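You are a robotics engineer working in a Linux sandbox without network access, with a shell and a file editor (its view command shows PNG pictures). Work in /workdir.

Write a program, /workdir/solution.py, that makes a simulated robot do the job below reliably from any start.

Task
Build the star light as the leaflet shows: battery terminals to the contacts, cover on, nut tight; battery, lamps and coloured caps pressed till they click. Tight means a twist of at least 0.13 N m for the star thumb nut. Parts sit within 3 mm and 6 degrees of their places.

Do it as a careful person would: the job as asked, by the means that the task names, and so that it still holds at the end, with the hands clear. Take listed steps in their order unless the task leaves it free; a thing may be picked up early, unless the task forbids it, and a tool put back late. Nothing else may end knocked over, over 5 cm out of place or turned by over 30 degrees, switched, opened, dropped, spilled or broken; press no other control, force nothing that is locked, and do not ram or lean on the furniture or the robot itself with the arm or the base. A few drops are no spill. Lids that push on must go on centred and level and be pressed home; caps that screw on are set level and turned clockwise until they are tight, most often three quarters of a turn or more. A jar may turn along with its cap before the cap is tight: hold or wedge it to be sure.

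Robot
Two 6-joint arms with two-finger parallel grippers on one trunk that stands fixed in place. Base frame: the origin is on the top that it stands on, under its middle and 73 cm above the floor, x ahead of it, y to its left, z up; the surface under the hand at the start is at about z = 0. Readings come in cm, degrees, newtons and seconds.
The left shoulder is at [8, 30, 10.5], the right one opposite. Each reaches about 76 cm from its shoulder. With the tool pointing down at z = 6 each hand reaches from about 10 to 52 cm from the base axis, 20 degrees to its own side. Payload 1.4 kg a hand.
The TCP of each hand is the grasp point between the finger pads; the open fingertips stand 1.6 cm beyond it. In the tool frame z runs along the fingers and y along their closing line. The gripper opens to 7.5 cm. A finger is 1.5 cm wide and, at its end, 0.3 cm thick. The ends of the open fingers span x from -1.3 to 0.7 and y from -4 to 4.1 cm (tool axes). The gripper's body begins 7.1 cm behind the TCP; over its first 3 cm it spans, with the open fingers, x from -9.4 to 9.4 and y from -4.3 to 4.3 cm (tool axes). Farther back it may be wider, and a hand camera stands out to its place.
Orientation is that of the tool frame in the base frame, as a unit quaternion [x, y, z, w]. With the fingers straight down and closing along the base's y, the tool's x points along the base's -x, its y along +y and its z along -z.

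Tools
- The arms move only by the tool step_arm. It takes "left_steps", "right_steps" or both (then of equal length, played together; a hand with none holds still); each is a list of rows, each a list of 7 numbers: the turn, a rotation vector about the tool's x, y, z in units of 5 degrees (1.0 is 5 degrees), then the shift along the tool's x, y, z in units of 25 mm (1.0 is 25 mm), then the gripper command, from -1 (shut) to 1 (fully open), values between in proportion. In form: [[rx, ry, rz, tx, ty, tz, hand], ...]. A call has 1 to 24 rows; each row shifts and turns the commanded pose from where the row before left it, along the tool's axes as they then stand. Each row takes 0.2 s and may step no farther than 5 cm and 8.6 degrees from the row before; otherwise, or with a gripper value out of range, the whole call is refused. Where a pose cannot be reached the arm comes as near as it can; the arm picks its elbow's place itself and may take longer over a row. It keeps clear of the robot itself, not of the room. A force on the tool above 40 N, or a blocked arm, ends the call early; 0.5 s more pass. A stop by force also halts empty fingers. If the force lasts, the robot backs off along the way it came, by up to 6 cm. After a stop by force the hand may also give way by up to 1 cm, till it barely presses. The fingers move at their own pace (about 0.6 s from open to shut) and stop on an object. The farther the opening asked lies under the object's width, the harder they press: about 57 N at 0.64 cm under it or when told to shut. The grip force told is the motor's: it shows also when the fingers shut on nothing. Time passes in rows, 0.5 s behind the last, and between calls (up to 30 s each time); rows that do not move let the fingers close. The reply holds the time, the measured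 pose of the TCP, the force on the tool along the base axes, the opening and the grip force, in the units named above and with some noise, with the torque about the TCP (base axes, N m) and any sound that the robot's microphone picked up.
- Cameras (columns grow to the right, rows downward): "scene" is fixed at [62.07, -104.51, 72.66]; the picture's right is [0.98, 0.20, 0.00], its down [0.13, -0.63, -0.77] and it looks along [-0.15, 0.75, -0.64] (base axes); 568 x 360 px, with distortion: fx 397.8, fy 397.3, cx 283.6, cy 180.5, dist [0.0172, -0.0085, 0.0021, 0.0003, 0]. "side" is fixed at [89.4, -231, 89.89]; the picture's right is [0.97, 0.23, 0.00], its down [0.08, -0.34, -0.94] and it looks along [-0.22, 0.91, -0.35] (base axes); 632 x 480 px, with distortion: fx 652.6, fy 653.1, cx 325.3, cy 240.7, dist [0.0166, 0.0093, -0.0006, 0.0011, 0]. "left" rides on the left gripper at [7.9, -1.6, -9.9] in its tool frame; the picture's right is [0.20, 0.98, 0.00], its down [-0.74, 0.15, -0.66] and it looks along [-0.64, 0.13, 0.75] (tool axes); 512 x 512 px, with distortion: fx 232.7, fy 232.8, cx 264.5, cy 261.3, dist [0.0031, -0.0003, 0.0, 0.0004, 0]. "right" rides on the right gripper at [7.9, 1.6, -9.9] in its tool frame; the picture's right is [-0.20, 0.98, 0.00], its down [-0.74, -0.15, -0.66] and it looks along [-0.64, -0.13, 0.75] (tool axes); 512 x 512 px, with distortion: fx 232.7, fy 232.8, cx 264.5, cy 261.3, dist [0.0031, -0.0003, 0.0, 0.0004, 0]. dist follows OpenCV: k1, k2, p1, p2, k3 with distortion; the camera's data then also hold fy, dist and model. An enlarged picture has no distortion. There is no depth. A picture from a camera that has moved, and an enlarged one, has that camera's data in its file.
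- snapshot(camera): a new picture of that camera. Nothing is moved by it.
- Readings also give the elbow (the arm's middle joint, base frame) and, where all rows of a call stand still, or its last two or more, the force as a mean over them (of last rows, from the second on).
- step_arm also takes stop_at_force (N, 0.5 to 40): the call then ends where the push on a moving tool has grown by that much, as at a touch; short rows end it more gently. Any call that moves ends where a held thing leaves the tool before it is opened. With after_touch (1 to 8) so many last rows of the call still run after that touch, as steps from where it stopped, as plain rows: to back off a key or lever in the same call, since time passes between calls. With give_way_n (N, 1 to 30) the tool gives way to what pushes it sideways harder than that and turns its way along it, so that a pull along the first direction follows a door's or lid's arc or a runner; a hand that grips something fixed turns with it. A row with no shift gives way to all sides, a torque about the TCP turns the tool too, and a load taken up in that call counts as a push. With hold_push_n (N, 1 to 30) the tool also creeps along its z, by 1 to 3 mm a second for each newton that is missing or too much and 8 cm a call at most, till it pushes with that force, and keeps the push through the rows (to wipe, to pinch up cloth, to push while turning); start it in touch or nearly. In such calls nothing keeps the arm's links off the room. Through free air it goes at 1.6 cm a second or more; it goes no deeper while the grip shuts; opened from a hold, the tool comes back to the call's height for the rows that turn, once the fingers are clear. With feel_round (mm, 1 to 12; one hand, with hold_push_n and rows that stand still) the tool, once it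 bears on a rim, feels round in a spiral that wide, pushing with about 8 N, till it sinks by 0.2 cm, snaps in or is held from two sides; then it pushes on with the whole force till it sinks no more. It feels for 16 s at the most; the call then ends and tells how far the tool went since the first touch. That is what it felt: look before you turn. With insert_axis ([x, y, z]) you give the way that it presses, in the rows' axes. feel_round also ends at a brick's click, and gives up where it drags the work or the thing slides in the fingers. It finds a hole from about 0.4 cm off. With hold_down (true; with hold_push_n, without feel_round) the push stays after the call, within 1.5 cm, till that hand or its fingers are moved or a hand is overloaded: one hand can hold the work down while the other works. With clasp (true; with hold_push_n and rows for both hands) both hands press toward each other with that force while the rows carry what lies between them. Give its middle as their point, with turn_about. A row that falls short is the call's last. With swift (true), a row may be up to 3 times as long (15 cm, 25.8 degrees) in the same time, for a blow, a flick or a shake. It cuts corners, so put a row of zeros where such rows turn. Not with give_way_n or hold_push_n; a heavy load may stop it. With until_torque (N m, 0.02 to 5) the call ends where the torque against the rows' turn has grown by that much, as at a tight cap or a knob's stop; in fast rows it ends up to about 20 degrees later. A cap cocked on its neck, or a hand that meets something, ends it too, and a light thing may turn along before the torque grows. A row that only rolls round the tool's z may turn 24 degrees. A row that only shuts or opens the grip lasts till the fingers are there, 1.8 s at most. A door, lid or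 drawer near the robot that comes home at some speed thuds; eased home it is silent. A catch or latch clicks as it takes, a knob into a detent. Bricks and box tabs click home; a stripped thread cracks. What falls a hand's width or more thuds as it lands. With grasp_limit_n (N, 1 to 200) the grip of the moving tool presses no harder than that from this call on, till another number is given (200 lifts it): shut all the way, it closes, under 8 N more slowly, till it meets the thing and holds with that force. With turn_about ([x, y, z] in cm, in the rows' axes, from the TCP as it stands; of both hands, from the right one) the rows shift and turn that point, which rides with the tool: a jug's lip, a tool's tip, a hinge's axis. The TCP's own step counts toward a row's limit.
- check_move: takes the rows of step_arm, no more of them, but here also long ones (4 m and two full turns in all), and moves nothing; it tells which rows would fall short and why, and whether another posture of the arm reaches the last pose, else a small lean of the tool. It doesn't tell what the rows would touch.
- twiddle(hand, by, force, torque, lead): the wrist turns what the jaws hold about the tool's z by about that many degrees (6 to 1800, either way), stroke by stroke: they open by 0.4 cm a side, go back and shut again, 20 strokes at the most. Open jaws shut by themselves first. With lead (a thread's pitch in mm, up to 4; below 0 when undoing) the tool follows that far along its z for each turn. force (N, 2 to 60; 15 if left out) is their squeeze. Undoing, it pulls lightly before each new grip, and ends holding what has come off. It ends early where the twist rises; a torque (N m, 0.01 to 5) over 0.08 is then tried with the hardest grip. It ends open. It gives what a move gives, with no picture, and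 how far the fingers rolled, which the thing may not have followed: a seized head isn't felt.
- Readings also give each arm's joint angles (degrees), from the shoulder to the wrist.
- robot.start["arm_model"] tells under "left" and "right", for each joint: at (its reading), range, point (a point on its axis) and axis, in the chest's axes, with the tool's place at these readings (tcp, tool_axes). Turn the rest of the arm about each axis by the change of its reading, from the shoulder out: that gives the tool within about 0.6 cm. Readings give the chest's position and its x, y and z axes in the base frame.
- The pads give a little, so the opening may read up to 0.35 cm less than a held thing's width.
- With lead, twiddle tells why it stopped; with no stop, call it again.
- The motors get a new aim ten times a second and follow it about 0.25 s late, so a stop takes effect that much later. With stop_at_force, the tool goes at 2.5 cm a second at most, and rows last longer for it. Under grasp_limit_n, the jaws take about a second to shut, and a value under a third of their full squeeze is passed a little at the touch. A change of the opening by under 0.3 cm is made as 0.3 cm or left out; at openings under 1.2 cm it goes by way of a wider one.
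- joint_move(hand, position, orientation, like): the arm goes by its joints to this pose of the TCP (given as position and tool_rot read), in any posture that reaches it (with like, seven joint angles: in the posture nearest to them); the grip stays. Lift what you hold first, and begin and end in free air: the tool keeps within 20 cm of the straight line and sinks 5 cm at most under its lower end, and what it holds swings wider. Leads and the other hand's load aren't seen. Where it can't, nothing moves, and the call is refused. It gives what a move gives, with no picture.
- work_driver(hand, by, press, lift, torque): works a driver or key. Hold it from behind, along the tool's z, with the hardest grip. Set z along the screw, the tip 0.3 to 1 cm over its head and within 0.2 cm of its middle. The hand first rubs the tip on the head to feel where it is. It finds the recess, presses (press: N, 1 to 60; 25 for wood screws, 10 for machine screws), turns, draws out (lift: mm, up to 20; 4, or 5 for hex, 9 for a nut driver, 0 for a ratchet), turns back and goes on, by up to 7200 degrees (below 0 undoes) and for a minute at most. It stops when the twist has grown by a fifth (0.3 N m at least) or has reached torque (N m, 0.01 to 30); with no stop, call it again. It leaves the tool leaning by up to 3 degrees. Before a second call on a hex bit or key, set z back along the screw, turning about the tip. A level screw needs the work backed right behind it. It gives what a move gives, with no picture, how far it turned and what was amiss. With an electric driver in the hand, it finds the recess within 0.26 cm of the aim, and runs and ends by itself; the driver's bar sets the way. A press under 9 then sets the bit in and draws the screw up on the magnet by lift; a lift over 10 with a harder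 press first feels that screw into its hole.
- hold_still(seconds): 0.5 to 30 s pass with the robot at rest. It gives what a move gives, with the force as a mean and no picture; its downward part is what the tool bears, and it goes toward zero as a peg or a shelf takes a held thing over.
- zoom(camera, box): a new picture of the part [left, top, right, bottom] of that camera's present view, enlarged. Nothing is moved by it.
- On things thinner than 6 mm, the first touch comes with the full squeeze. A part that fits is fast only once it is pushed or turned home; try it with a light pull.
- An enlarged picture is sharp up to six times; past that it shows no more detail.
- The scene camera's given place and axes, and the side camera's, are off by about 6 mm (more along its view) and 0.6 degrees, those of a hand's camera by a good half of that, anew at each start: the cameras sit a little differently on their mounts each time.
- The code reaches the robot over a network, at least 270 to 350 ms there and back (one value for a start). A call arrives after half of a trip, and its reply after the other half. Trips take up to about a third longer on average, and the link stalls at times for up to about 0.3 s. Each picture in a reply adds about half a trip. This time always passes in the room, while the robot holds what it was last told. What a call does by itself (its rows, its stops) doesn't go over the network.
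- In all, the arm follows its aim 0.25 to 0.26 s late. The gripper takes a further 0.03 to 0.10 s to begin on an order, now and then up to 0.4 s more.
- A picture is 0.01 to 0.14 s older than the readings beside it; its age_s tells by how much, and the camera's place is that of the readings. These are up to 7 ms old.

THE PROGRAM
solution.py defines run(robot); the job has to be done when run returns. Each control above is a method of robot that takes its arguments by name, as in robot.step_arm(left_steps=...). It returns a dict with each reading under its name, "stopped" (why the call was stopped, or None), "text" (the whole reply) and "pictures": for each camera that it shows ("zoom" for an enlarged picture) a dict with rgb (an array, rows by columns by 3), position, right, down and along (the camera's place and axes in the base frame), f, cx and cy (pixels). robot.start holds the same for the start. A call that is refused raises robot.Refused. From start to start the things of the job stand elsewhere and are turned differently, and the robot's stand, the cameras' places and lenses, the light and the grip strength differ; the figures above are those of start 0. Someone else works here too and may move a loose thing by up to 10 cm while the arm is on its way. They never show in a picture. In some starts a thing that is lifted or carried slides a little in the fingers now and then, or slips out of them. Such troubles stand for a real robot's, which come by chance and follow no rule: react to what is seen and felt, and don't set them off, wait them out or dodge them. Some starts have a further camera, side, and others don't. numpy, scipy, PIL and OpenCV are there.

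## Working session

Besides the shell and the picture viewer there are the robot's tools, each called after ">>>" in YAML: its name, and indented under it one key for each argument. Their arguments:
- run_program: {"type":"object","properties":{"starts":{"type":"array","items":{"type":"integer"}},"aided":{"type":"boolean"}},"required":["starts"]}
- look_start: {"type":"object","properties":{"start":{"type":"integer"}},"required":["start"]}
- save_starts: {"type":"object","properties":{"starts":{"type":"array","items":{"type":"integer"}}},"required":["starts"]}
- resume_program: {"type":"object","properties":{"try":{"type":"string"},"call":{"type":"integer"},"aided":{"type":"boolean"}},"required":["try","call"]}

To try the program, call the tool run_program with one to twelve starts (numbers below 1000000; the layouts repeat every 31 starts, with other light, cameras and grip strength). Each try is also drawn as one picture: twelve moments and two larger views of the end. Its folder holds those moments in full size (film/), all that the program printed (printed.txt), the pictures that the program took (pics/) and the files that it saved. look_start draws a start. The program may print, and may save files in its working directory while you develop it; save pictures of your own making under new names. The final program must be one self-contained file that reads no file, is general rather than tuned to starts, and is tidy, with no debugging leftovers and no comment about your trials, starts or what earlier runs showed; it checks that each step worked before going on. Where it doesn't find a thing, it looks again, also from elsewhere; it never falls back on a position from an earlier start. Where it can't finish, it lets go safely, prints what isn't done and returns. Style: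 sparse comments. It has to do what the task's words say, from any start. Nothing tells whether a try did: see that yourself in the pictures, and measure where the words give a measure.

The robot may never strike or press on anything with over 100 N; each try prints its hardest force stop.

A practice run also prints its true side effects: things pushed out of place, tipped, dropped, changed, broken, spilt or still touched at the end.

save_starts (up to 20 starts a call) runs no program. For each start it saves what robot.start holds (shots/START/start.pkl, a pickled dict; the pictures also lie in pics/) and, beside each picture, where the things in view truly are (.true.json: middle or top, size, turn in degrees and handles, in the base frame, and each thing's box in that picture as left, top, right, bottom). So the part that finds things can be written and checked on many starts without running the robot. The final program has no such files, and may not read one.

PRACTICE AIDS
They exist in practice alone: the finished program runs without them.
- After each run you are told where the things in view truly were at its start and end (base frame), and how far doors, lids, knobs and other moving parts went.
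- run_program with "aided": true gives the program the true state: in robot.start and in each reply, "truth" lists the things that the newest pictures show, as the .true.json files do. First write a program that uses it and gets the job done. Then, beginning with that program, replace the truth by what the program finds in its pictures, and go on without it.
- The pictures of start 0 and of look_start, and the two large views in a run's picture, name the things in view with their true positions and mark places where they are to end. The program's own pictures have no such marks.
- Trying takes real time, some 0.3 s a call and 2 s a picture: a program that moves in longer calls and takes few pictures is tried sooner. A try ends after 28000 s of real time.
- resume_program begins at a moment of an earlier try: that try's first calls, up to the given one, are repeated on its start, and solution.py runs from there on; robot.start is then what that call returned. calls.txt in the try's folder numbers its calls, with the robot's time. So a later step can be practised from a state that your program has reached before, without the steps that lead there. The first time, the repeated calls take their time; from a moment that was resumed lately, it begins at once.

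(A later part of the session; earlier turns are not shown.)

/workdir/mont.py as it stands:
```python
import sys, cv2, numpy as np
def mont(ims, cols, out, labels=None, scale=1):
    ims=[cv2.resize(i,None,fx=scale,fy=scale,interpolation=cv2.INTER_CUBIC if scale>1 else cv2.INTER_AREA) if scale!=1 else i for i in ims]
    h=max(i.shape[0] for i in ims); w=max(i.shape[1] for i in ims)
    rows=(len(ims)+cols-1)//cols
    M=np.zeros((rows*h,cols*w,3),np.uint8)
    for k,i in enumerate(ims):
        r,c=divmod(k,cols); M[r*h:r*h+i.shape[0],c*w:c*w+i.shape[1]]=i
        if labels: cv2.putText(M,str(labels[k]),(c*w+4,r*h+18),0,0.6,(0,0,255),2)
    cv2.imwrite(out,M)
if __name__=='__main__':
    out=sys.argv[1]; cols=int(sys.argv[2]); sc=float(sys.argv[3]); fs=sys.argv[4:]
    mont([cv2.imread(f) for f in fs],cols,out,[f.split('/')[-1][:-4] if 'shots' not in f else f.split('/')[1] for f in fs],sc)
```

```bash
cd /workdir; cat src/k_fit.py src/l_job.py
```

```text
# ------------------------------------------------------------ fitting parts

# The nut is turned in strokes from this roll of the wrist. The torque read includes the wrist's own friction.
FIRST_ROLL, STROKE, TIGHT = -100, 205, 0.28
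PECKS = (0, 0), (0, 0.12), (0, -0.12), (-0.12, 0.06), (0.12, -0.06)


def unwound(q):
    return np.abs(q[:, 5] - FIRST_ROLL) / 10


class Fitter(Handler):
    """Brings parts to their places on the star and makes them fast."""

    def move_star(self, T):
        T = pose(rot(Z, heading(T[:3, 0])), (*T[:2, 3], 0))
        for part in self.parts:
            if part.place is not None:
                part.put(T @ inv(self.star.T) @ part.body.T)
        self.star = STAR.at(T)
        self.lay_ground()

    def sight(self, place):
        """Where a place lies as seen from here, and a close picture of it. The star may have slid on its board."""
        arm, whole = self.arm, self.arm.snapshot()
        load = [self.held.kind.shape.at(arm.T @ self.held.in_hand)] if self.held else []
        others = self.scenery()[1:] + load
        fit = Fit(self.star, [whole], others, [0.4, 0.4, 0.1, 0.3, 0.3, 1.5], reaches=(12, 6, 4), step=4)
        if fit.support < 0.5:
            fit = Fit(self.star, [whole], others, [2, 2, 0.1, 0.3, 0.3, 10], reaches=(60, 40, 24, 12, 6, 4), step=4)
        if fit.support < 0.45:
            raise Trouble("the star was not seen")
        self.move_star(fit.T)
        point = apply(self.star.T, place[:3, 3])
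        close = arm.zoom(point, 11)
        fit = Fit(STAR.at(fit.T), [whole, close.crop(point, 12, 35)], self.scenery()[1:] + load,
                  [0.15, 0.15, 0.1, 0.4, 0.4, 0.4], pose(p=point), (5, 4, 3), step=4)
        log('sight', round(fit.support, 2), fit.count, untwist(fit.T)); dump(close, 'sight', [STAR.at(fit.T)], self.scenery()[1:] + load)  #DBG
        return fit.T @ place, close

    def awkwardness(self, place, space):
        """How hard a socket is to reach with a lamp that was taken up lying, and so is held slantwise."""
        slantwise = self.final_grips(LAMP) & (np.abs(LAMP.grips[:, 2, 0] - 0.7) < 0.1)
        return np.minimum(self.grips_at(LAMP, self.goal(place), space, slantwise).cost[slantwise], 12).mean()

    def choose_place(self):
        """The free place for the held part and the way to hold it there; a lamp held upright takes a hard one."""
        kind, space, options = self.held.kind, self.space(), []
        for place, slack in itertools.product(self.free_places(kind), (0, 0.3) if kind.is_round else (0,)):
            grip = self.holding_at(shift(z=slack) @ self.goal(place), space, unwound if kind is NUT else None)
            cost = grip.cost + 10 * slack - (0.6 * self.awkwardness(place, space) if kind is LAMP else 0)
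            options.append((cost, place, grip._replace(T=shift(z=-slack) @ inv(SHORT) @ grip.T)))
        log('bring', kind.name, np.array([o[0] for o in options]), min(options, key=lambda o: o[0])[2].T[:3, 2])  #DBG
        return min(options, key=lambda option: option[0])[1:]

    def bring(self):
        """Holds the part above a free place; returns that, the tool's pose with the part seated, and the opening."""
        arm, part = self.arm, self.held
        kind = part.kind
        for _ in range(4):
            place, grip = self.choose_place()
            if not np.isfinite(grip.cost):
                return None
            T, before = grip.T, part.in_hand
            if norm(untwist(inv(self.above(T, kind.hover)) @ arm.T) / (1.5, 1.5, 1.5, 12, 12, 12)) > 1:
                self.travel(self.above(T, kind.hover + 0.8))
            arm.aim(self.above(T, kind.hover), before[:3, 3])
            self.look_in_hand()
            if norm((part.in_hand - before)[:3, 3]) < 0.5 and angle_between(before[:3, 2], part.in_hand[:3, 2]) < 6:
                break
        P = inv(self.star.T @ place) @ T @ before
        P = self.sight(place)[0] @ P
        if kind.is_round:
            held = T[:3, :3] @ part.in_hand[:3, :3]
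            P = pose(swing(held[:, 2], P[:3, 2]) @ held, P[:3, 3])
        return place, P @ inv(part.in_hand), grip.opening

    def clicked(self):
        return "snap" in self.arm.heard

    def plunge(self, T, tip):
        """Takes the held part straight down from just over its place, till it bears on something."""
        arm, entry = self.arm, self.held.kind.entry
        if not arm.dip(shift(z=entry) @ T, tip, 0.5, stop_at_force=8):
            height = entry - 0.5
            while height > 0.3 and arm.height_over(T, tip) < height + 0.4:
                log('  sink', round(height, 1), arm.miss(T, tip), round(arm.height_over(T, tip), 2), arm.reading('ft_force'))  #DBG
                height -= 0.35
                if arm.aim(shift(z=height) @ T, tip, stop_at_force=8):
                    break
        log('  dipped', arm.miss(T, tip), round(arm.height_over(T, tip), 2), arm.reading('ft_force'))  #DBG
        if arm.height_over(T, tip) < entry + 0.9:
            arm.push(5)
        log('  sunk', arm.miss(T, tip), round(arm.height_over(T, tip), 2), arm.reading('ft_force'))  #DBG

    def sink(self, T):
        """Lowers the held part into its place. On a rim a round part feels its way in; the battery is set on anew."""
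        arm, kind = self.arm, self.held.kind
        tip, arm.heard = apply(self.held.in_hand, kind.tip), ""
        if not self.lower(T, tip, np.linspace(kind.hover, kind.entry + 0.4, int(kind.hover - kind.entry) + 2)[1:], 9):
            return False
        self.plunge(T, tip)
        for again in PECKS if kind is BATTERY else (2.5, 4):
            if not kind.inside < arm.height_over(T, tip) < kind.entry + 0.9 or self.clicked() or arm.width < EMPTY:
                break
            if kind is BATTERY:
                arm.aim(shift(*again, kind.entry + 0.5) @ T, tip)
                self.plunge(shift(*again) @ T, tip)
            else:
                arm.push(8, 3, feel_round=again)
                log('  felt', arm.miss(T, tip), round(arm.height_over(T, tip), 2), arm.reading('ft_force'))  #DBG
        self.check_grip()
        return arm.height_over(T, tip) < kind.inside + 0.15 or self.clicked()

    def press(self, forces=(10, 17, 24, 30, 30)):
        """Presses ever harder till the part clicks."""
        for force in forces:
            if self.clicked() or self.arm.push(force):
                break
            log('  press', force, self.arm.T[:3, 3], self.arm.reading('ft_force'), self.arm.width)  #DBG
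        self.arm.push(2, 3)
        return self.clicked()

    def check_seat(self, part):
        """Looks whether a part is in its place; returns that place as seen from here."""
        goal, view = self.sight(part.place)
        kind, others = part.kind, self.scenery(part)
        views = [view.crop(goal[:3, 3], 2 * kind.radius + 4, 45 / kind.radius ** 0.7)]
        fit = rated(Fit(kind.shape.at(goal), views, others, [0.2, 0.2, 0.2, 3, 3, 3], reaches=(16, 8, 4, 3), step=4),
                    kind, views, others)
        off = untwist(inv(goal) @ fit.T)
        log('sits', kind.name, round(fit.merit, 2), round(fit.support, 2), off); dump(view, 'sits', [kind.shape.at(fit.T)], others)  #DBG
        if fit.merit < 0.25 or norm(off[:2]) > 0.4 or norm(off[3:5]) > 10:
            part.place = None
            self.confirm(part)
            raise Trouble(f"the {kind.name} does not sit right")
        return goal

    def leave(self, part, opening, home):
        """Lets go of a part in its place and checks it."""
        self.let_go(opening)
        self.check_seat(part)
        if not home:
            raise Trouble(f"the {part.kind.name} is not home")
        part.fitted = True

    def fit(self):
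        """Puts the held part in its place; tells whether that could be tried in this grip."""
        part = self.held
        part.tries += 1
        if part.tries > 3 or not (brought := self.bring()):
            return False
        kind, (place, T, opening) = part.kind, brought
        if not self.sink(T) or kind is BATTERY and not self.press() and part.failures % 3 < 2:
            raise Trouble(f"the {kind.name} did not go in")
        part.place = place
        part.put(self.star.T @ place)
        if kind is NUT:
            self.leave(part, 4, self.tighten(part))
        elif kind in (COVER, BATTERY) or self.clicked():
            self.leave(part, opening, kind is COVER or self.clicked())
        elif kind is LAMP and T[2, 2] < -0.94:
            self.leave(part, opening, self.press())
        else:
            self.let_go(opening)
        return True

    def make_fast(self, part):
        """Finishes a part that stands loose in its place."""
        if part.kind is NUT:
            self.take_hold(part, NUT.squeeze, unwound)
            self.leave(part, 4, self.tighten(part))
        elif part.kind is LAMP and part.failures % 3 != 1:
            opening, space = self.take_hold(part, 35), self.space()
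            hardest = max((self.awkwardness(place, space) for place in self.free_places(LAMP)), default=0)
            if not self.clicked() and hardest > self.awkwardness(part.place, space) + 3:
                part.place = part.body = None
                self.lift(4)
            else:
                self.leave(part, opening, self.press())
        else:
            self.press_with_tips(part)

    def take_hold(self, part, squeeze, dislike=None):
        """Grips from above a part that stands in its place; returns the opening that there is room for."""
        arm, kind, P = self.arm, part.kind, self.star.T @ part.place
        upright = self.final_grips(kind) & (kind.grips[:, 2, 2] < -0.95)
        choice = self.grips_at(kind, P, self.space(part), upright, dislike)
        grip = choice.best(kind.grip_costs - 10 * choice.T[:, 2, 2] ** 2 - 3 * choice.T[:, 2, 3])[1]
        if not np.isfinite(grip.cost):
            raise Trouble(f"no grip on the {kind.name}")
        arm.opening = grip.opening
        self.travel(self.above(grip.T, 4))
        seen = shift(z=0.2) @ self.check_seat(part)
        self.grasp(part, grip._replace(T=part.body.T @ inv(P) @ grip.T), seen @ inv(part.body.T), squeeze)
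        return grip.opening

    def press_with_tips(self, part):
        arm, kind = self.arm, part.kind
        leans = np.array([np.eye(3)] + [rot(axis, angle) for axis in (X, Y) for angle in (12, -12)])
        turns = (rot(Z, np.arange(0, 10 if kind.is_round else 360, 10))[:, None] @ leans).reshape(-1, 3, 3)
        touches = pose(turns @ rot(X, 180), kind.shape.points[:, 2].max() * Z) @ pose(p=-TIPS)
        choice = Choice(arm, self.space(part), kind.tools(self.goal(part.place), touches), np.zeros(len(touches)))
        touch = choice.best(-30 * choice.T[:, 2, 2] ** 2)[1]
        if not np.isfinite(touch.cost):
            raise Trouble(f"no way to press the {kind.name}")
        T, arm.opening = inv(self.goal(part.place)) @ touch.T, 0
        self.travel(self.above(touch.T, 2.5))
        T = self.check_seat(part) @ T
        self.lower(T, TIPS, (1.3, 0.5))
        home = self.press()
        log('  pressed', arm.miss(T, TIPS))  #DBG
        if not home and part.failures % 3 == 2:
            part.place = None
            raise Trouble(f"the {kind.name} did not click")
        self.leave(part, 0, home)

    def stroke(self, T, axis):
        """Turns the gripped nut clockwise; the push keeps the star from turning along. Tells if it is tight."""
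        arm, angles = self.arm, np.linspace(0, STROKE, 42)
        arm.push(6, 4)
        T = shift(z=arm.miss(T, PADS)[2]) @ T
        path = arm.joints(pose(p=axis) @ pose(rot(Z, -angles)) @ pose(p=-axis) @ T, True)
        stopped = arm.follow(path[1:], until_torque=0.18, hold_push_n=6)
        log('  stroke', arm.miss(T, PADS), arm.reading('torque'), arm.width, arm.q[5])  #DBG
        for _ in range(8 if stopped and arm.width > EMPTY else 0):
            arm.send([(0, 0, 0, 0, 0, 3)] + [(0,) * 6] * 2, hold_push_n=6)
            log('  twist', arm.reading('torque'), arm.width, arm.q[5])  #DBG
            if arm.reading("torque")[2] > TIGHT:
                return True
        return False

    def tighten(self, nut):
        arm = self.arm
        R = self.holding_at(self.goal(nut.place), self.space(), unwound).T[:3, :3]
        R = rot(Z, heading(R[:, 0])) @ rot(X, 180)
        for _ in range(20):
            T = arm.T
            if self.stroke(T, apply(T, nut.in_hand[:3, 3])):
                return True
            arm.set_opening(4)
            self.held, nut.in_hand = None, shift(*nut.in_hand[:2, 3], 1.25)
            T = pose(R, nut.body.p) @ inv(nut.in_hand)
            T[2, 3] = nut.place[2, 3] + 1.25
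            angles = np.linspace((heading(R[:, 0]) - heading(arm.T[:3, 0])) % 360, 0, 42)
            arm.follow(arm.joints(pose(p=nut.body.p) @ pose(rot(Z, -angles)) @ pose(p=-nut.body.p) @ T, True))
            T = pose(R, self.sight(nut.place)[0][:3, 3]) @ inv(nut.in_hand)
            arm.aim(T, PADS)
            log('  regrip', arm.miss(T, PADS))  #DBG
            arm.set_opening(0, grasp_limit_n=NUT.squeeze)
            if arm.width < 1.8:
                raise Trouble("the nut was not gripped")
            self.held = nut
        return False
# ---------------------------------------------------------------- the job

class Builder(Fitter):
    """Works through the leaflet's steps."""

    def too_far(self, part, grip):
        distance = norm((apply(self.arm.kit, part.body.p) - self.arm.base)[:2])
        return distance > 66 and grip.cost + 3 * part.failures > 21 and part.times_drawn < 4 + part.failures

    def easiest(self, parts):
        """The part to take up next and the grip on it; it may be one that lies in the way of these."""
        grips = [self.plan(part, self.space(part)) for part in parts]
        k = np.argmin([grip.cost + 3 * part.failures for part, grip in zip(parts, grips)])
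        part = self.current = parts[k]
        log('CHOOSE', part.kind.name, np.array([grip.cost for grip in grips]))  #DBG
        if np.isfinite(grips[k].cost) or self.too_far(part, grips[k]):
            return part, grips[k]
        alone = self.plan(part, Space(self.ground, [other.body for other in self.parts if other.fitted]))
        for other in self.loose() if np.isfinite(alone.cost) else []:
            rooms = Space(0 * self.ground, [other.body]).hand_rooms(alone.T, alone.width, 1.0, 0.4)
            if other is not part and min(rooms) < 0.1 and np.isfinite((grip := self.plan(other, self.space(other))).cost):
                return other, grip
        part.body = None
        raise Trouble(f"no grip on the {part.kind.name}")

    def advance(self, todo):
        """Does the next thing that one of these parts needs."""
        if self.held:
            if self.held not in todo or not self.fit():
                self.set_down()
        elif lost := [part for part in self.missing() if not part.searched]:
            self.survey(lambda: all(part.body for part in lost), 5)
            for part in lost:
                part.searched = not part.body
        elif placed := [part for part in todo if part.place is not None]:
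            self.current = placed[0]
            self.make_fast(placed[0])
        elif seen := [part for part in todo if part.body]:
            part, grip = self.easiest(seen)
            if self.too_far(part, grip):
                self.draw_nearer(part)
            elif not self.pick(part, grip) or part not in todo:
                self.set_down()
        else:
            self.survey(lambda: any(part.body for part in todo))
            if not any(part.body for part in todo):
                raise Trouble(f"the {todo[0].kind.name} was not found")

    def recover(self):
        """Gets the hand free after a step went wrong."""
        arm, part = self.arm, self.held
        arm.send(np.zeros((4, 6)))
        if part and (arm.width < EMPTY or part.place is not None):
            if part.place is None:
                part.last_seen = apply(arm.T, PADS)
            self.held = None
        if not self.held and arm.opening == 0 and arm.width > EMPTY:
            arm.set_opening(min(arm.width + 1, FULL_OPEN))
        if (height := apply(arm.T, TIPS)[2]) < 9:
            self.lift(min(10 - height, 4.5))

    def complete(self, group):
        troubles = 0
        for _ in range(12 * len(group) + 12):
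            todo = [part for part in group if not part.fitted]
            if not todo:
                return
            self.current = self.held or todo[0]
            try:
                self.advance(todo)
                checkpoint(self, [p.kind.name for p in self.parts if p.fitted][-1:])  #DBG
            except Trouble as trouble:
                log('TROUBLE', trouble); print('trouble:', trouble)  #DBG
                troubles += 1
                self.current.failures += 1
                self.recover()
                if troubles > 5 + 2 * len(group):
                    raise
        raise Trouble(f"the {self.current.kind.name} could not be brought to its place")

    def build(self):
        self.park_other_arm()
        self.calibrate()
        self.survey(lambda: not self.missing())
        checkpoint(self, 'surveyed')  #DBG
        self.assemble()

    def assemble(self):
        for kinds in ([BATTERY], [COVER], [NUT], [LAMP], CAPS.values()):
            self.complete([part for part in self.parts if part.kind in kinds])

    def withdraw(self):
        """Lays down what is still held and takes the hand clear of the work."""
        arm = self.arm
        for _ in range(3 * (self.perches is not None)):
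            try:
                if self.held:
                    self.set_down()
                return self.travel(arm.tool(self.perches[effort(self.perches, arm.q).argmin()]))
            except Trouble:
                self.recover()
        if self.held:
            arm.go(shift(z=-arm.T[2, 3]) @ arm.T, stop_at_force=8)
            self.let_go(arm.width + 1)


def run(robot):
    builder = Builder(robot)
    robot.bench = builder  #DBG
    try:
        builder.build()
    except Trouble as trouble:
        print(f"Stopped: {trouble}.")
    finally:
        builder.withdraw()
    left = [part.kind.name for part in builder.parts if not part.fitted]
    print(f"Not fitted: {', '.join(left)}." if left else "The star light is built.")
```

```bash
cd /workdir; cat dev/lib2.py | head -120; cat dev/exp.py | head -120; ls runs | tail -20; cat dev/t61.py
```

```text
import sys,pickle,time,os
sys.path[:0]=['/workdir/dev']
import numpy as np
np.set_printoptions(suppress=True,linewidth=250,precision=2)
_log=None;REC=None
def log(*a):
    global _log
    if REC is None:
        if os.environ.get('V'): print(*a)
        return
    if _log is None: _log=open('log.txt','w')
    print(f'[{REC.n-1} {REC.clock:.0f}s]',*a,file=_log,flush=True)
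def dump(v,name,bodies,others,**kw):
    if REC is None: return
    import cv2,util
    im=util.draw(v,bodies,others,1,step=6);cv2.imwrite(f'd{REC.n-1:04d}_{name}.jpg',im)
    pickle.dump(dict(kw,png=cv2.imencode('.png',util.u8(v))[1],T=v.T,f=v.f,centre=v.centre,tool=v.hand[0].T,gap=REC.gap,gain=REC.bench.arm.gain,bodies=[b.T for b in bodies],parts=[(p.kind.name,p.body and p.body.T) for p in REC.bench.parts]),open(f'd{REC.n-1:04d}_{name}.pkl','wb'))
class Rec:
    """wraps robot, records all replies (pictures lie in pics/)"""
    def __init__(s,robot):
        global REC
        REC=s;s.robot=robot;s.start=robot.start;s.Refused=robot.Refused;s.n=0;s.f=open('calls.pkl','wb');s.clock=0;s.gap=7.5;s.save('start',{},robot.start)
    def save(s,name,kw,r):
        d={k:v for k,v in r.items() if k!='pictures'};d['pictures']={k:{a:b for a,b in v.items() if a!='rgb'} for k,v in r.get('pictures',{}).items()}
        pickle.dump((s.n,name,kw,d),s.f);s.f.flush();s.n+=1;s.last=r;s.clock=r.get('clock',s.clock);s.gap=r.get('right_grip_width',s.gap)
        if r.get('stopped'): log('   STOP',name,r['stopped'])
        for k,v in r.items():
            if 'sound' in k or 'hear' in k or 'micro' in k: log('   SOUND',k,v)
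    def __getattr__(s,name):
        def call(**kw):
            r=getattr(s.robot,name)(**kw);s.save(name,kw,r);return r
        return call
def checkpoint(b,tag=''):
    if REC is None: return
    a,c=b.arm,b.calibration
    st=dict(n=REC.n,start=REC.start,arm={k:v for k,v in vars(a).items() if k not in('robot',)},cal={k:v for k,v in vars(c).items() if k!='arm'},
        parts=[{k:(v.T if k=='body' and v else v) for k,v in vars(p).items() if k!='kind'} for p in b.parts],held=b.held and b.parts.index(b.held),perches=b.perches,lookouts=None,star=b.star.T)
    st['start']={**REC.start,'pictures':{k:{**v,'rgb':np.zeros(v['rgb'].shape[:2]+(0,),np.uint8)} for k,v in REC.start['pictures'].items()}}
    pickle.dump(st,open(f'cp{REC.n-1}.pkl','wb'));log('CHECKPOINT',tag)
def restore(robot,cls,path,n=None):
    import core
    st=pickle.load(open(path,'rb'));r=Rec(robot);r.start=st['start'];r.n=st['n'] if n is None else n+1;b=r.bench=cls(r);vars(b.arm).update(st['arm'])
    if 'right_position' in robot.start: b.arm.reply=robot.start
    b.calibration=core.Calibration.__new__(core.Calibration);vars(b.calibration).update(st['cal'],arm=b.arm)
    for p,d in zip(b.parts,st['parts']):
        vars(p).update(d);p.body=None if d['body'] is None else p.kind.shape.at(d['body'])
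        if p.place is not None: p.place=min(p.kind.places,key=lambda x:np.abs(x-p.place).sum())
    b.held=None if st['held'] is None else b.parts[st['held']];b.perches=st['perches'];b.lookouts=st['lookouts'];b.star=core.STAR.at(st.get('star',np.eye(4)));b.lay_ground()
    return b
from lib2 import *
from core import *
import lib2
def show(b,tag,T,pt=np.array([0,0,1.])):
    a=b.arm;log(tag,'miss',a.miss(T,pt),'rot',untwist(inv(T)@a.T)[3:],'F',a.reading('ft_force'),'w',a.width)
def text(b): log('   TEXT',b.arm.reply['text'].replace('\n',' | ')[:900]);log('   KEYS',list(b.arm.reply))
def snap(b,tag,p,span=10):
    import cv2,util
    v=b.arm.zoom(np.array(p,float),span);cv2.imwrite(f'd{lib2.REC.n-1:04d}_{tag}.jpg',util.u8(v));return v
def side(b,tag,p,cam='scene',half=30):
    import cv2
    v=View(b.robot.start['pictures'][cam]|{'rgb':np.zeros((360,568,3),np.uint8)});x,y=v.project(apply(b.arm.kit,np.array(p,float)))
    r=b.robot.zoom(camera=cam,box=[int(x-half*1.5),int(y-half),int(x+half*1.5),int(y+half)]);cv2.imwrite(f'd{lib2.REC.n-1:04d}_{tag}.jpg',r['pictures']['zoom']['rgb'][:,:,::-1])
def fetch(b,part,goals):
    for _ in range(4):
        if b.pick(part,goals): return
        b.set_down(goals)
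def begin(robot,cls):
    robot=Rec(robot);b=robot.bench=cls(robot)
    b.park_other_arm();b.calibrate();b.survey(lambda: not b.missing());checkpoint(b,'surveyed');return b
def tx(b): 
    r=b.arm.reply;log('   R',{k.replace('right_',''):v for k,v in r.items() if not k.startswith('left') and k not in('truth','text','pictures','chest position','chest axes','right_elbow','right_tool_rot','clock','right_ft_force','right_position')})
def truth(b,*names):
    r=b.robot.snapshot(camera='right');t=r.get('truth')
    if isinstance(t,dict): t=sum((v for v in t.values() if isinstance(v,list)),[])
    log('   TRUTH',[(x['name'][-9:],x['centre'],x['yaw'],x['tilt']) for x in t if any(n in x['name'] for n in names) and abs(x['centre'][0]-42.5)<13 and abs(x['centre'][1]+18)<13])
def far(b,*names):
    r=b.robot.snapshot(camera='right');t=r.get('truth')
    if isinstance(t,dict): t=sum((v for v in t.values() if isinstance(v,list)),[])
    log('   TRUTH',[(x['name'][:6],x['centre'],x['yaw'],x['tilt']) for x in t or [] if any(n in x['name'] for n in names)])
def near(b,name,p):
    """true thing of that name nearest the kit point p, in the true kit frame"""
    r=b.robot.snapshot(camera='right');t=r.get('truth')
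    if isinstance(t,dict): t=sum((v for v in t.values() if isinstance(v,list)),[])
    K=inv(pose(rot(Z,-45),(42.54,-18.26,0)));c=[x for x in t or [] if name in x['name']]
    if not c: return None
    x=min(c,key=lambda x:norm(apply(K,np.array(x['centre']))-p))
    return apply(K,np.array(x['centre'])),x['yaw']+45,x['tilt'],{k:v for k,v in x.items() if k not in('name','centre','yaw','tilt','box','size')}
022_start6
023_start1
023_start10
023_start14
023_start2
024_start1
025_start1
026_start1
027_start1
028_start14
029_start14
030_start1
030_start10
030_start14
030_start15
030_start21
030_start4
031_start15
032_start10
032_start4
from util import *
import lib2
run='/workdir/runs/030_start10';calls=load(run)
class R:
    start={};Refused=Exception
os.chdir('/tmp');b=lib2.restore(R(),Builder,run+'/cp558.pkl');lib2.REC=None
arm=b.arm
for n in (558,560,563,564,565,570):
    arm.reply=[c[3] for c in calls if c[0]<=n and 'right_position' in c[3]][-1];arm.opening=arm.width
    up=arm.raised(arm.T,18);sp=b.space()
    print(n,arm.T[:3,3],arm.q,arm.leeway(up)[::6],b.clear(up,sp,.6).astype(int)[::3],[r[::6] for r in sp.hand_rooms(arm.tool(up),arm.width,0,.6)],sp.link_room(arm.links(up))[::6])
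```

```bash
cd /workdir; grep -h -i "feel\|felt" runs/03[012]_start*/log.txt | cut -c1-330 | head -60; cat L
```

```text
[279 505s]   felt [ 0.26 -0.01  0.24] 0.27 [-2.3 -0.1  1.2]
[530 903s]   felt [-0.1   0.22  0.33] 0.39 [-2.4 -0.9  2.4]
[110 186s]   felt [ 0.21 -0.01 -0.08] -0.02 [-2.1 -0.3  2.1]
[291 547s]   felt [-0.06 -0.06  0.75] 1.02 [ 6.  -0.7 10.1]
[292 564s]   felt [ 0.53 -0.04 -0.12] 0.21 [-6.9 -3.4 12.2]
[344 654s]   felt [ 0.36 -0.12  0.27] 0.33 [-2.4 -0.8  2.4]
[421 781s]   felt [-0.16  0.32  0.15] 0.15 [-2.5 -0.8 -0.2]
[469 874s]   felt [ 0.08 -0.27  0.91] 1.23 [ 1.8  3.7 11.8]
[470 887s]   felt [0.1  0.08 0.12] 0.23 [-1.2  0.1  4.1]
[530 985s]   felt [-0.09  0.29  0.13] 0.19 [-2.7 -0.1  2.1]
[314 599s]   felt [0.13 0.02 0.3 ] 0.33 [-1.5  5.6  1.3]
[341 655s]   felt [ 0.01 -0.13  0.85] 1.2 [ 2.5  1.3 12.9]
[342 672s]   felt [-0.05 -0.1   0.88] 0.96 [-5.9 -4.1  3.2]
[357 707s]   felt [-0.01  0.13  0.56] 0.8 [-6.2 -4.2  9. ]
[358 724s]   felt [-0.13  0.2   0.57] 0.71 [-5.1 -4.2  5. ]
[507 984s]   felt [ 0.26 -0.12  0.14] 0.22 [-0.6  2.5  2.9]
[569 1088s]   felt [-0.07  0.16  0.31] 0.38 [-1.   0.   2.6]
[676 1280s]   felt [ 0.15  0.12 -0.07] 0.19 [-3.4  5.   9.9]
[784 1458s]   felt [-0.33  0.41  0.3 ] 0.34 [-0.3 -2.8  1.8]
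[962 1754s]   felt [0.31 0.2  0.15] 0.23 [-1.2  2.5  2.7]
[107 199s]   felt [-0.02 -0.01 -0.05] 0.03 [-1.  -0.6  2.7]
[277 542s]   felt [ 0.19 -0.05  0.36] 0.41 [2.7 6.6 2.1]
[555 1010s]   felt [0.24 0.08 0.57] 0.58 [-1.8 -2.4  0.3]
[283 536s]   felt [ 0.14 -0.03  0.39] 0.46 [-1.6  2.5  2.3]
[308 572s]   felt [ 0.05 -0.04  0.15] 0.25 [ 0.7 -0.2  3.4]
[340 626s]   felt [ 0.17 -0.11  0.31] 0.37 [-2.   1.1  2.3]
[386 701s]   felt [-0.17  0.36  0.24] 0.3 [-2.  -0.6  2.3]
[457 824s]   felt [-0.07  0.2   0.32] 0.37 [-0.6 -1.7  1.7]
[522 935s]   felt [0.29 0.13 0.24] 0.28 [-2.4  1.   1.6]
[804 1393s]   felt [0.31 0.02 0.37] 0.43 [-2.1  1.1  2.1]
[75 132s]   felt [ 0.01 -0.02  0.34] 0.39 [-2.4 -0.7  1.8]
[142 222s]   felt [ 0.04 -0.07  0.46] 0.6 [-2.5 -2.3  4.9]
[79 139s]   felt [ 0.05 -0.09  0.38] 0.5 [-1.8 -2.8  4.5]
[153 247s]   felt [0.3  0.06 0.33] 0.33 [-2.  -1.   0.1]
[208 323s]   felt [ 0.21 -0.11  0.28] 0.36 [-1.4  0.6  2.9]
#!/bin/bash
# L run_start [from-pattern]
f=/workdir/runs/$1/log.txt
sed -n "/${2:-CHECKPOINT surveyed}/,\$p" $f | sed 's/np.float64//g; s/  */ /g' | cut -c1-${3:-220}
```

```bash
cd /workdir; grep -B2 -A2 "  felt" runs/030_start10/log.txt runs/030_start15/log.txt runs/031*/log.txt runs/032*/log.txt -h | cut -c1-250 | head -120; cat solution.py; sed -n 1,60p dev/util.py
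```

```text
[109 180s]   sunk [-0.01 -0.07  0.43] 0.63 [ 0.  -0.8  7.3]
[110 186s]    STOP step_arm stopped in row 3 (right hand): it sank and bears again, or is held from two sides; the commanded pose is now the measured one
[110 186s]   felt [ 0.21 -0.01 -0.08] -0.02 [-2.1 -0.3  2.1]
[115 190s] sight 0.79 649 [ 0.07 -0.03 -0.18 -0.39  0.34 -0.24]
[115 190s] sits cover 0.89 0.85 [ 0.09  0.03 -0.07  0.63 -0.76 -0.53]
--
[289 528s]   dipped [ 0.11 -0.16  1.13] 1.25 [-1.5 -0.4  4.6]
[290 530s]   sunk [ 0.21 -0.13  1.06] 1.24 [-0.6  0.7  6.7]
[291 547s]   felt [-0.06 -0.06  0.75] 1.02 [ 6.  -0.7 10.1]
[292 564s]   felt [ 0.53 -0.04 -0.12] 0.21 [-6.9 -3.4 12.2]
[294 567s] CHECKPOINT ['nut']
[298 572s] sight 0.77 582 [-0.35  0.06 -0.24 -0.08  0.22  1.94]
--
[343 650s]   sunk [ 0.22 -0.17  0.93] 1.09 [-2.9  6.7  6.2]
[344 654s]    STOP step_arm stopped in row 3 (right hand): it sank and bears again, or is held from two sides; the commanded pose is now the measured one
[344 654s]   felt [ 0.36 -0.12  0.27] 0.33 [-2.4 -0.8  2.4]
[346 657s] CHECKPOINT ['nut']
[350 663s] sight 0.77 841 [-0.21  0.18 -0.12  0.06 -0.16  1.95]
--
[420 774s]   sunk [-0.17  0.15  0.94] 1.03 [-2.6 -4.3  3.4]
[421 781s]    STOP step_arm stopped in row 3 (right hand): it sank and bears again, or is held from two sides; the commanded pose is now the measured one
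[421 781s]   felt [-0.16  0.32  0.15] 0.15 [-2.5 -0.8 -0.2]
[423 784s] CHECKPOINT ['lamp']
[426 788s] survey [15.76 11.83 97.82 79.56 55.89 32.01] ['lamp']
--
[467 855s]   dipped [ 0.02 -0.03  1.41] 1.41 [-2.8 -1.3 -1.1]
[468 857s]   sunk [-0.04 -0.27  0.95] 1.19 [3.7 3.1 8.8]
[469 874s]   felt [ 0.08 -0.27  0.91] 1.23 [ 1.8  3.7 11.8]
[470 887s]    STOP step_arm stopped in row 3 (right hand): it sank and bears again, or is held from two sides; the commanded pose is now the measured one
[470 887s]   felt [0.1  0.08 0.12] 0.23 [-1.2  0.1  4.1]
[471 889s]   press 10 [-0.58  8.82  5.1 ] [-0.3  1.7  9.8] 1.43
[472 891s]    SOUND heard snap
--
[529 979s]   sunk [-0.14  0.11  0.88] 1.03 [-3.3 -4.1  5.6]
[530 985s]    STOP step_arm stopped in row 3 (right hand): it sank and bears again, or is held from two sides; the commanded pose is now the measured one
[530 985s]   felt [-0.09  0.29  0.13] 0.19 [-2.7 -0.1  2.1]
[532 988s] CHECKPOINT ['lamp']
[535 994s] survey [ 16.76 -27.23 117.55  73.77  59.77  10.2 ] ['lamp']
--
[74 127s]   TRUE plunged (array([-8.27,  2.7 ,  5.  ]), 184.0, 2, {'foot_top_z': [3.5, 6.5]}) believed [-8.23  2.86  5.04] [-0.03  0.    1.  ]
[75 132s]    STOP step_arm stopped in row 3 (right hand): it sank and bears again, or is held from two sides; the commanded pose is now the measured one
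[75 132s]   felt [ 0.01 -0.02  0.34] 0.39 [-2.4 -0.7  1.8]
[76 132s]   TRUE sunk (array([-8.41,  2.7 ,  4.3 ]), 184.0, 4, {'foot_top_z': [2.8, 5.9]}) believed [-8.42  2.82  4.39] [-0.09  0.01  1.  ]
[82 140s] sight 0.84 679 [ 0.11  0.04 -0.2  -0.2   0.18 -0.2 ]
--
[141 217s]   TRUE plunged (array([-4.95, -7.13,  5.1 ]), -53.0, 0, {'foot_top_z': [3.6, 6.6]}) believed [-5.07 -6.94  5.19] [-0.03  0.03  1.  ]
[142 222s]    STOP step_arm stopped in row 3 (right hand): it sank and bears again, or is held from two sides; the commanded pose is now the measured one
[142 222s]   felt [ 0.04 -0.07  0.46] 0.6 [-2.5 -2.3  4.9]
[143 222s]   TRUE sunk (array([-5.16, -7.2 ,  4.4 ]), -53.0, 3, {'foot_top_z': [2.9, 5.9]}) believed [-5.28 -6.94  4.57] [-0.08  0.05  1.  ]
[149 231s] sight 0.79 998 [ 0.19  0.12 -0.14  0.06 -0.08 -0.47]
--
[78 135s]   TRUE plunged (array([-5.02, -7.2 ,  5.1 ]), -11.0, 2, {'foot_top_z': [3.6, 6.6]}) believed [-5.08 -6.92  5.22] [-0.03  0.04  1.  ]
[79 139s]    STOP step_arm stopped in row 3 (right hand): it sank and bears again, or is held from two sides; the commanded pose is now the measured one
[79 139s]   felt [ 0.05 -0.09  0.38] 0.5 [-1.8 -2.8  4.5]
[80 139s]   TRUE sunk (array([-5.16, -7.2 ,  4.4 ]), -11.0, 1, {'foot_top_z': [2.9, 5.9]}) believed [-5.21 -6.97  4.5 ] [-0.08  0.04  1.  ]
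[86 149s] sight 0.8 976 [ 0.15  0.07 -0.13 -0.08 -0.21 -0.23]
--
[152 240s]   TRUE plunged (array([-8.27,  2.7 ,  5.1 ]), 176.0, 3, {'foot_top_z': [3.5, 6.6]}) believed [-8.22  2.91  5.06] [-0.04  0.01  1.  ]
[153 247s]    STOP step_arm stopped in row 3 (right hand): it sank and bears again, or is held from two sides; the commanded pose is now the measured one
[153 247s]   felt [0.3  0.06 0.33] 0.33 [-2.  -1.   0.1]
[154 247s]   TRUE sunk (array([-8.27,  2.7 ,  4.4 ]), 176.0, 4, {'foot_top_z': [2.9, 6.0]}) believed [-8.19  2.92  4.38] [-0.11 -0.02  0.99]
[160 255s] sight 0.82 685 [ 0.21 -0.04 -0.18 -0.39 -0.06 -0.18]
--
[207 317s]   TRUE plunged (array([-5.16, -7.2 ,  5.  ]), 186.0, 3, {'foot_top_z': [3.4, 6.5]}) believed [-5.14 -6.98  5.04] [-0.03  0.04  1.  ]
[208 323s]    STOP step_arm stopped in row 3 (right hand): it sank and bears again, or is held from two sides; the commanded pose is now the measured one
[208 323s]   felt [ 0.21 -0.11  0.28] 0.36 [-1.4  0.6  2.9]
[209 323s]   TRUE sunk (array([-5.02, -7.2 ,  4.3 ]), 188.0, 3, {'foot_top_z': [2.8, 5.9]}) believed [-5.12 -6.97  4.4 ] [-0.04  0.02  1.  ]
[215 332s] sight 0.78 971 [ 0.22  0.03 -0.12 -0.14 -0.27 -0.31]
import sys; sys.path.insert(0,'/workdir/dev')
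from exp import *
class B(Builder):
    def tell(b,tag):
        P=b.arm.T@b.held.in_hand;log('  TRUE',tag,near(b,'push-in',P[:3,3]),'believed',P[:3,3],P[:3,2])
    def grasp(b,part,*k):
        log('  TRUE lying',near(b,'push-in',part.body.p),part.body.p,part.body.T[:3,2])
        super().grasp(part,*k);b.tell('closed')
    def pick(b,*k):
        r=super().pick(*k);b.tell('lifted');return r
    def look_in_hand(b):
        super().look_in_hand();b.tell('hover')
    def plunge(b,*k):
        super().plunge(*k);b.tell('plunged')
    def sink(b,T):
        r=super().sink(T);b.tell('sunk');return r
def run(robot):
    b=begin(robot,B);l=[p for p in b.parts if p.kind is LAMP]
    while sum(p.fitted for p in l)<3:
        try: b.advance([p for p in l if not p.fitted])
        except Trouble as t: log('TROUBLE',t);b.recover()
        if b.robot.clock>500: break
import sys,json,glob,pickle,time
sys.path[:0]=['/workdir/dev','/workdir']
from core import *
import core
from mont import mont
np.set_printoptions(suppress=True,linewidth=200,precision=2)
def loadpic(p):
    c=json.load(open(p[:-4]+'.json'));c['rgb']=cv2.imread(p)[:,:,::-1].copy();return c
def load(run):
    out=[];f=open(run+'/calls.pkl','rb')
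    while True:
        try: out.append(pickle.load(f))
        except EOFError: return out
def draw(v,bodies,others=(),sc=1,col=(0,0,255),step=5,im=None):
    if im is None: im=cv2.resize(u8(v),None,fx=sc,fy=sc,interpolation=cv2.INTER_CUBIC if sc>=1 else cv2.INTER_AREA)
    for b in bodies:
        P,n,c,_=outline(b,v,list(others),step)
        if not len(P): continue
        f,w=nearest_edges(edge_response(v,v.project(P),n,c,3,1.1),3);w=w/(1+(f/1.2)**2)**2
        for p,ww in zip((v.project(P)+.5)*sc-.5,w): cv2.circle(im,tuple(np.rint(p*16).astype(int)),10,(0,220,0) if ww>.25 else col,-1,cv2.LINE_AA,4)
    return im
def bundle(make,key,items,free,reaches=(6,4,3,3),psig=.2):
    """items: [view,T,others,sigma,frame or None]; refines PRM[key][free] and poses"""
    n=len(free);P=core.PRM[key]
    X0=[it[1].copy() for it in items]
    for L in reaches:
        S=make();dS=[]
        for j in free: P[j]+=1e-3;dS.append(np.vstack([s.points for s in make()]));P[j]-=1e-3
        V0=np.vstack([s.points for s in S]);off=np.cumsum([0]+[len(s.points) for s in S]);B=[]
        for v,T,o,sg,F in items:
            pl,nn,c,src=outline(Body(S,T),v,o,4);F=pose(p=T[:3,3]) if F is None else F
            J=edge_jacobian(v,pl,nn,F);k,ia,ib=src[:,:3].astype(int).T;t=src[:,3:]
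            K=np.array([((((d-V0)[off[k]+ia]*(1-t)+(d-V0)[off[k]+ib]*t)@T[:3,:3].T@F[:3,:3])*J[:,:3]).sum(1)*1e3 for d in dS]).T
            B.append((J,K,*nearest_edges(edge_response(v,v.project(pl),nn,c,L,1+L/24),L),F))
        x=np.zeros(n+6*len(items))
        for it in range(6):
            H=np.zeros((len(x),)*2);g=np.zeros(len(x));H[:n,:n]=np.eye(n)/psig**2;q=[]
            for i,(J,K,d,w,F) in enumerate(B):
                ix=np.r_[0:n,n+6*i:n+6*i+6];M=np.c_[K,J];r=d-M@x[ix];W=w/(1+(r/max(1,L/(2+it)))**2)**2
                H[np.ix_(ix,ix)]+=M.T@(M*W[:,None]);g[ix]+=M.T@(W*d);e=untwist(inv(F)@items[i][1]@inv(X0[i])@F);s=np.array(items[i][3])
                H[ix[n:],ix[n:]]+=9/s**2;g[ix[n:]]-=9*e/s**2;q.append(W.mean())
            x=np.linalg.solve(H,g)
        for a,j in enumerate(free): P[j]+=x[a]
        for i,it in enumerate(items): F=B[i][4];it[1]=F@twist(x[n+6*i:n+6*i+6])@inv(F)@it[1]
    print(key,np.round(P,3).tolist(),'support',np.round(np.mean(q),2))
GAIN=pickle.load(open('/workdir/dev/gain.pkl','rb'))
def u8(v): return np.clip(v.rgb[:,:,::-1],0,255).astype(np.uint8)
def loadview(f):
    d=pickle.load(open(f,'rb'));v=View.__new__(View)
    if 'png' in d: d['rgb']=cv2.imdecode(d['png'],1)[:,:,::-1]
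    v.rgb,v.T,v.f,v.centre=(d['rgb']*GAIN.get(os.path.dirname(f),1)).astype(np.float32),d['T'],d['f'],d['centre'];v.size=np.array(v.rgb.shape[1::-1])
    v.hand=[Body(hand_solids(d.get('gap',7.5)),d['tool'])] if d['tool'] is not None else [];v.d=d
    return v
def kind_of(name):
    if 'cap' in name: return CAPS[name.split()[0]]
    return {'push-in lamp':LAMP,'star thumb nut':NUT,'block battery':BATTERY,'star battery cover':COVER}.get(name)
def true_kit(run):
    s=int(run.split('start')[1].split('/')[0].split('_')[0])%31
    return pose(rot(Z,-45),{13:(39.04,-21.76,0),17:(35.54,-25.26,0),27:(39.04,-21.76,0),28:(39.04,-21.76,0)}.get(s,(42.54,-18.26,0)))
G0=stamp(np.zeros(CELLS,np.float32),KIT)
```

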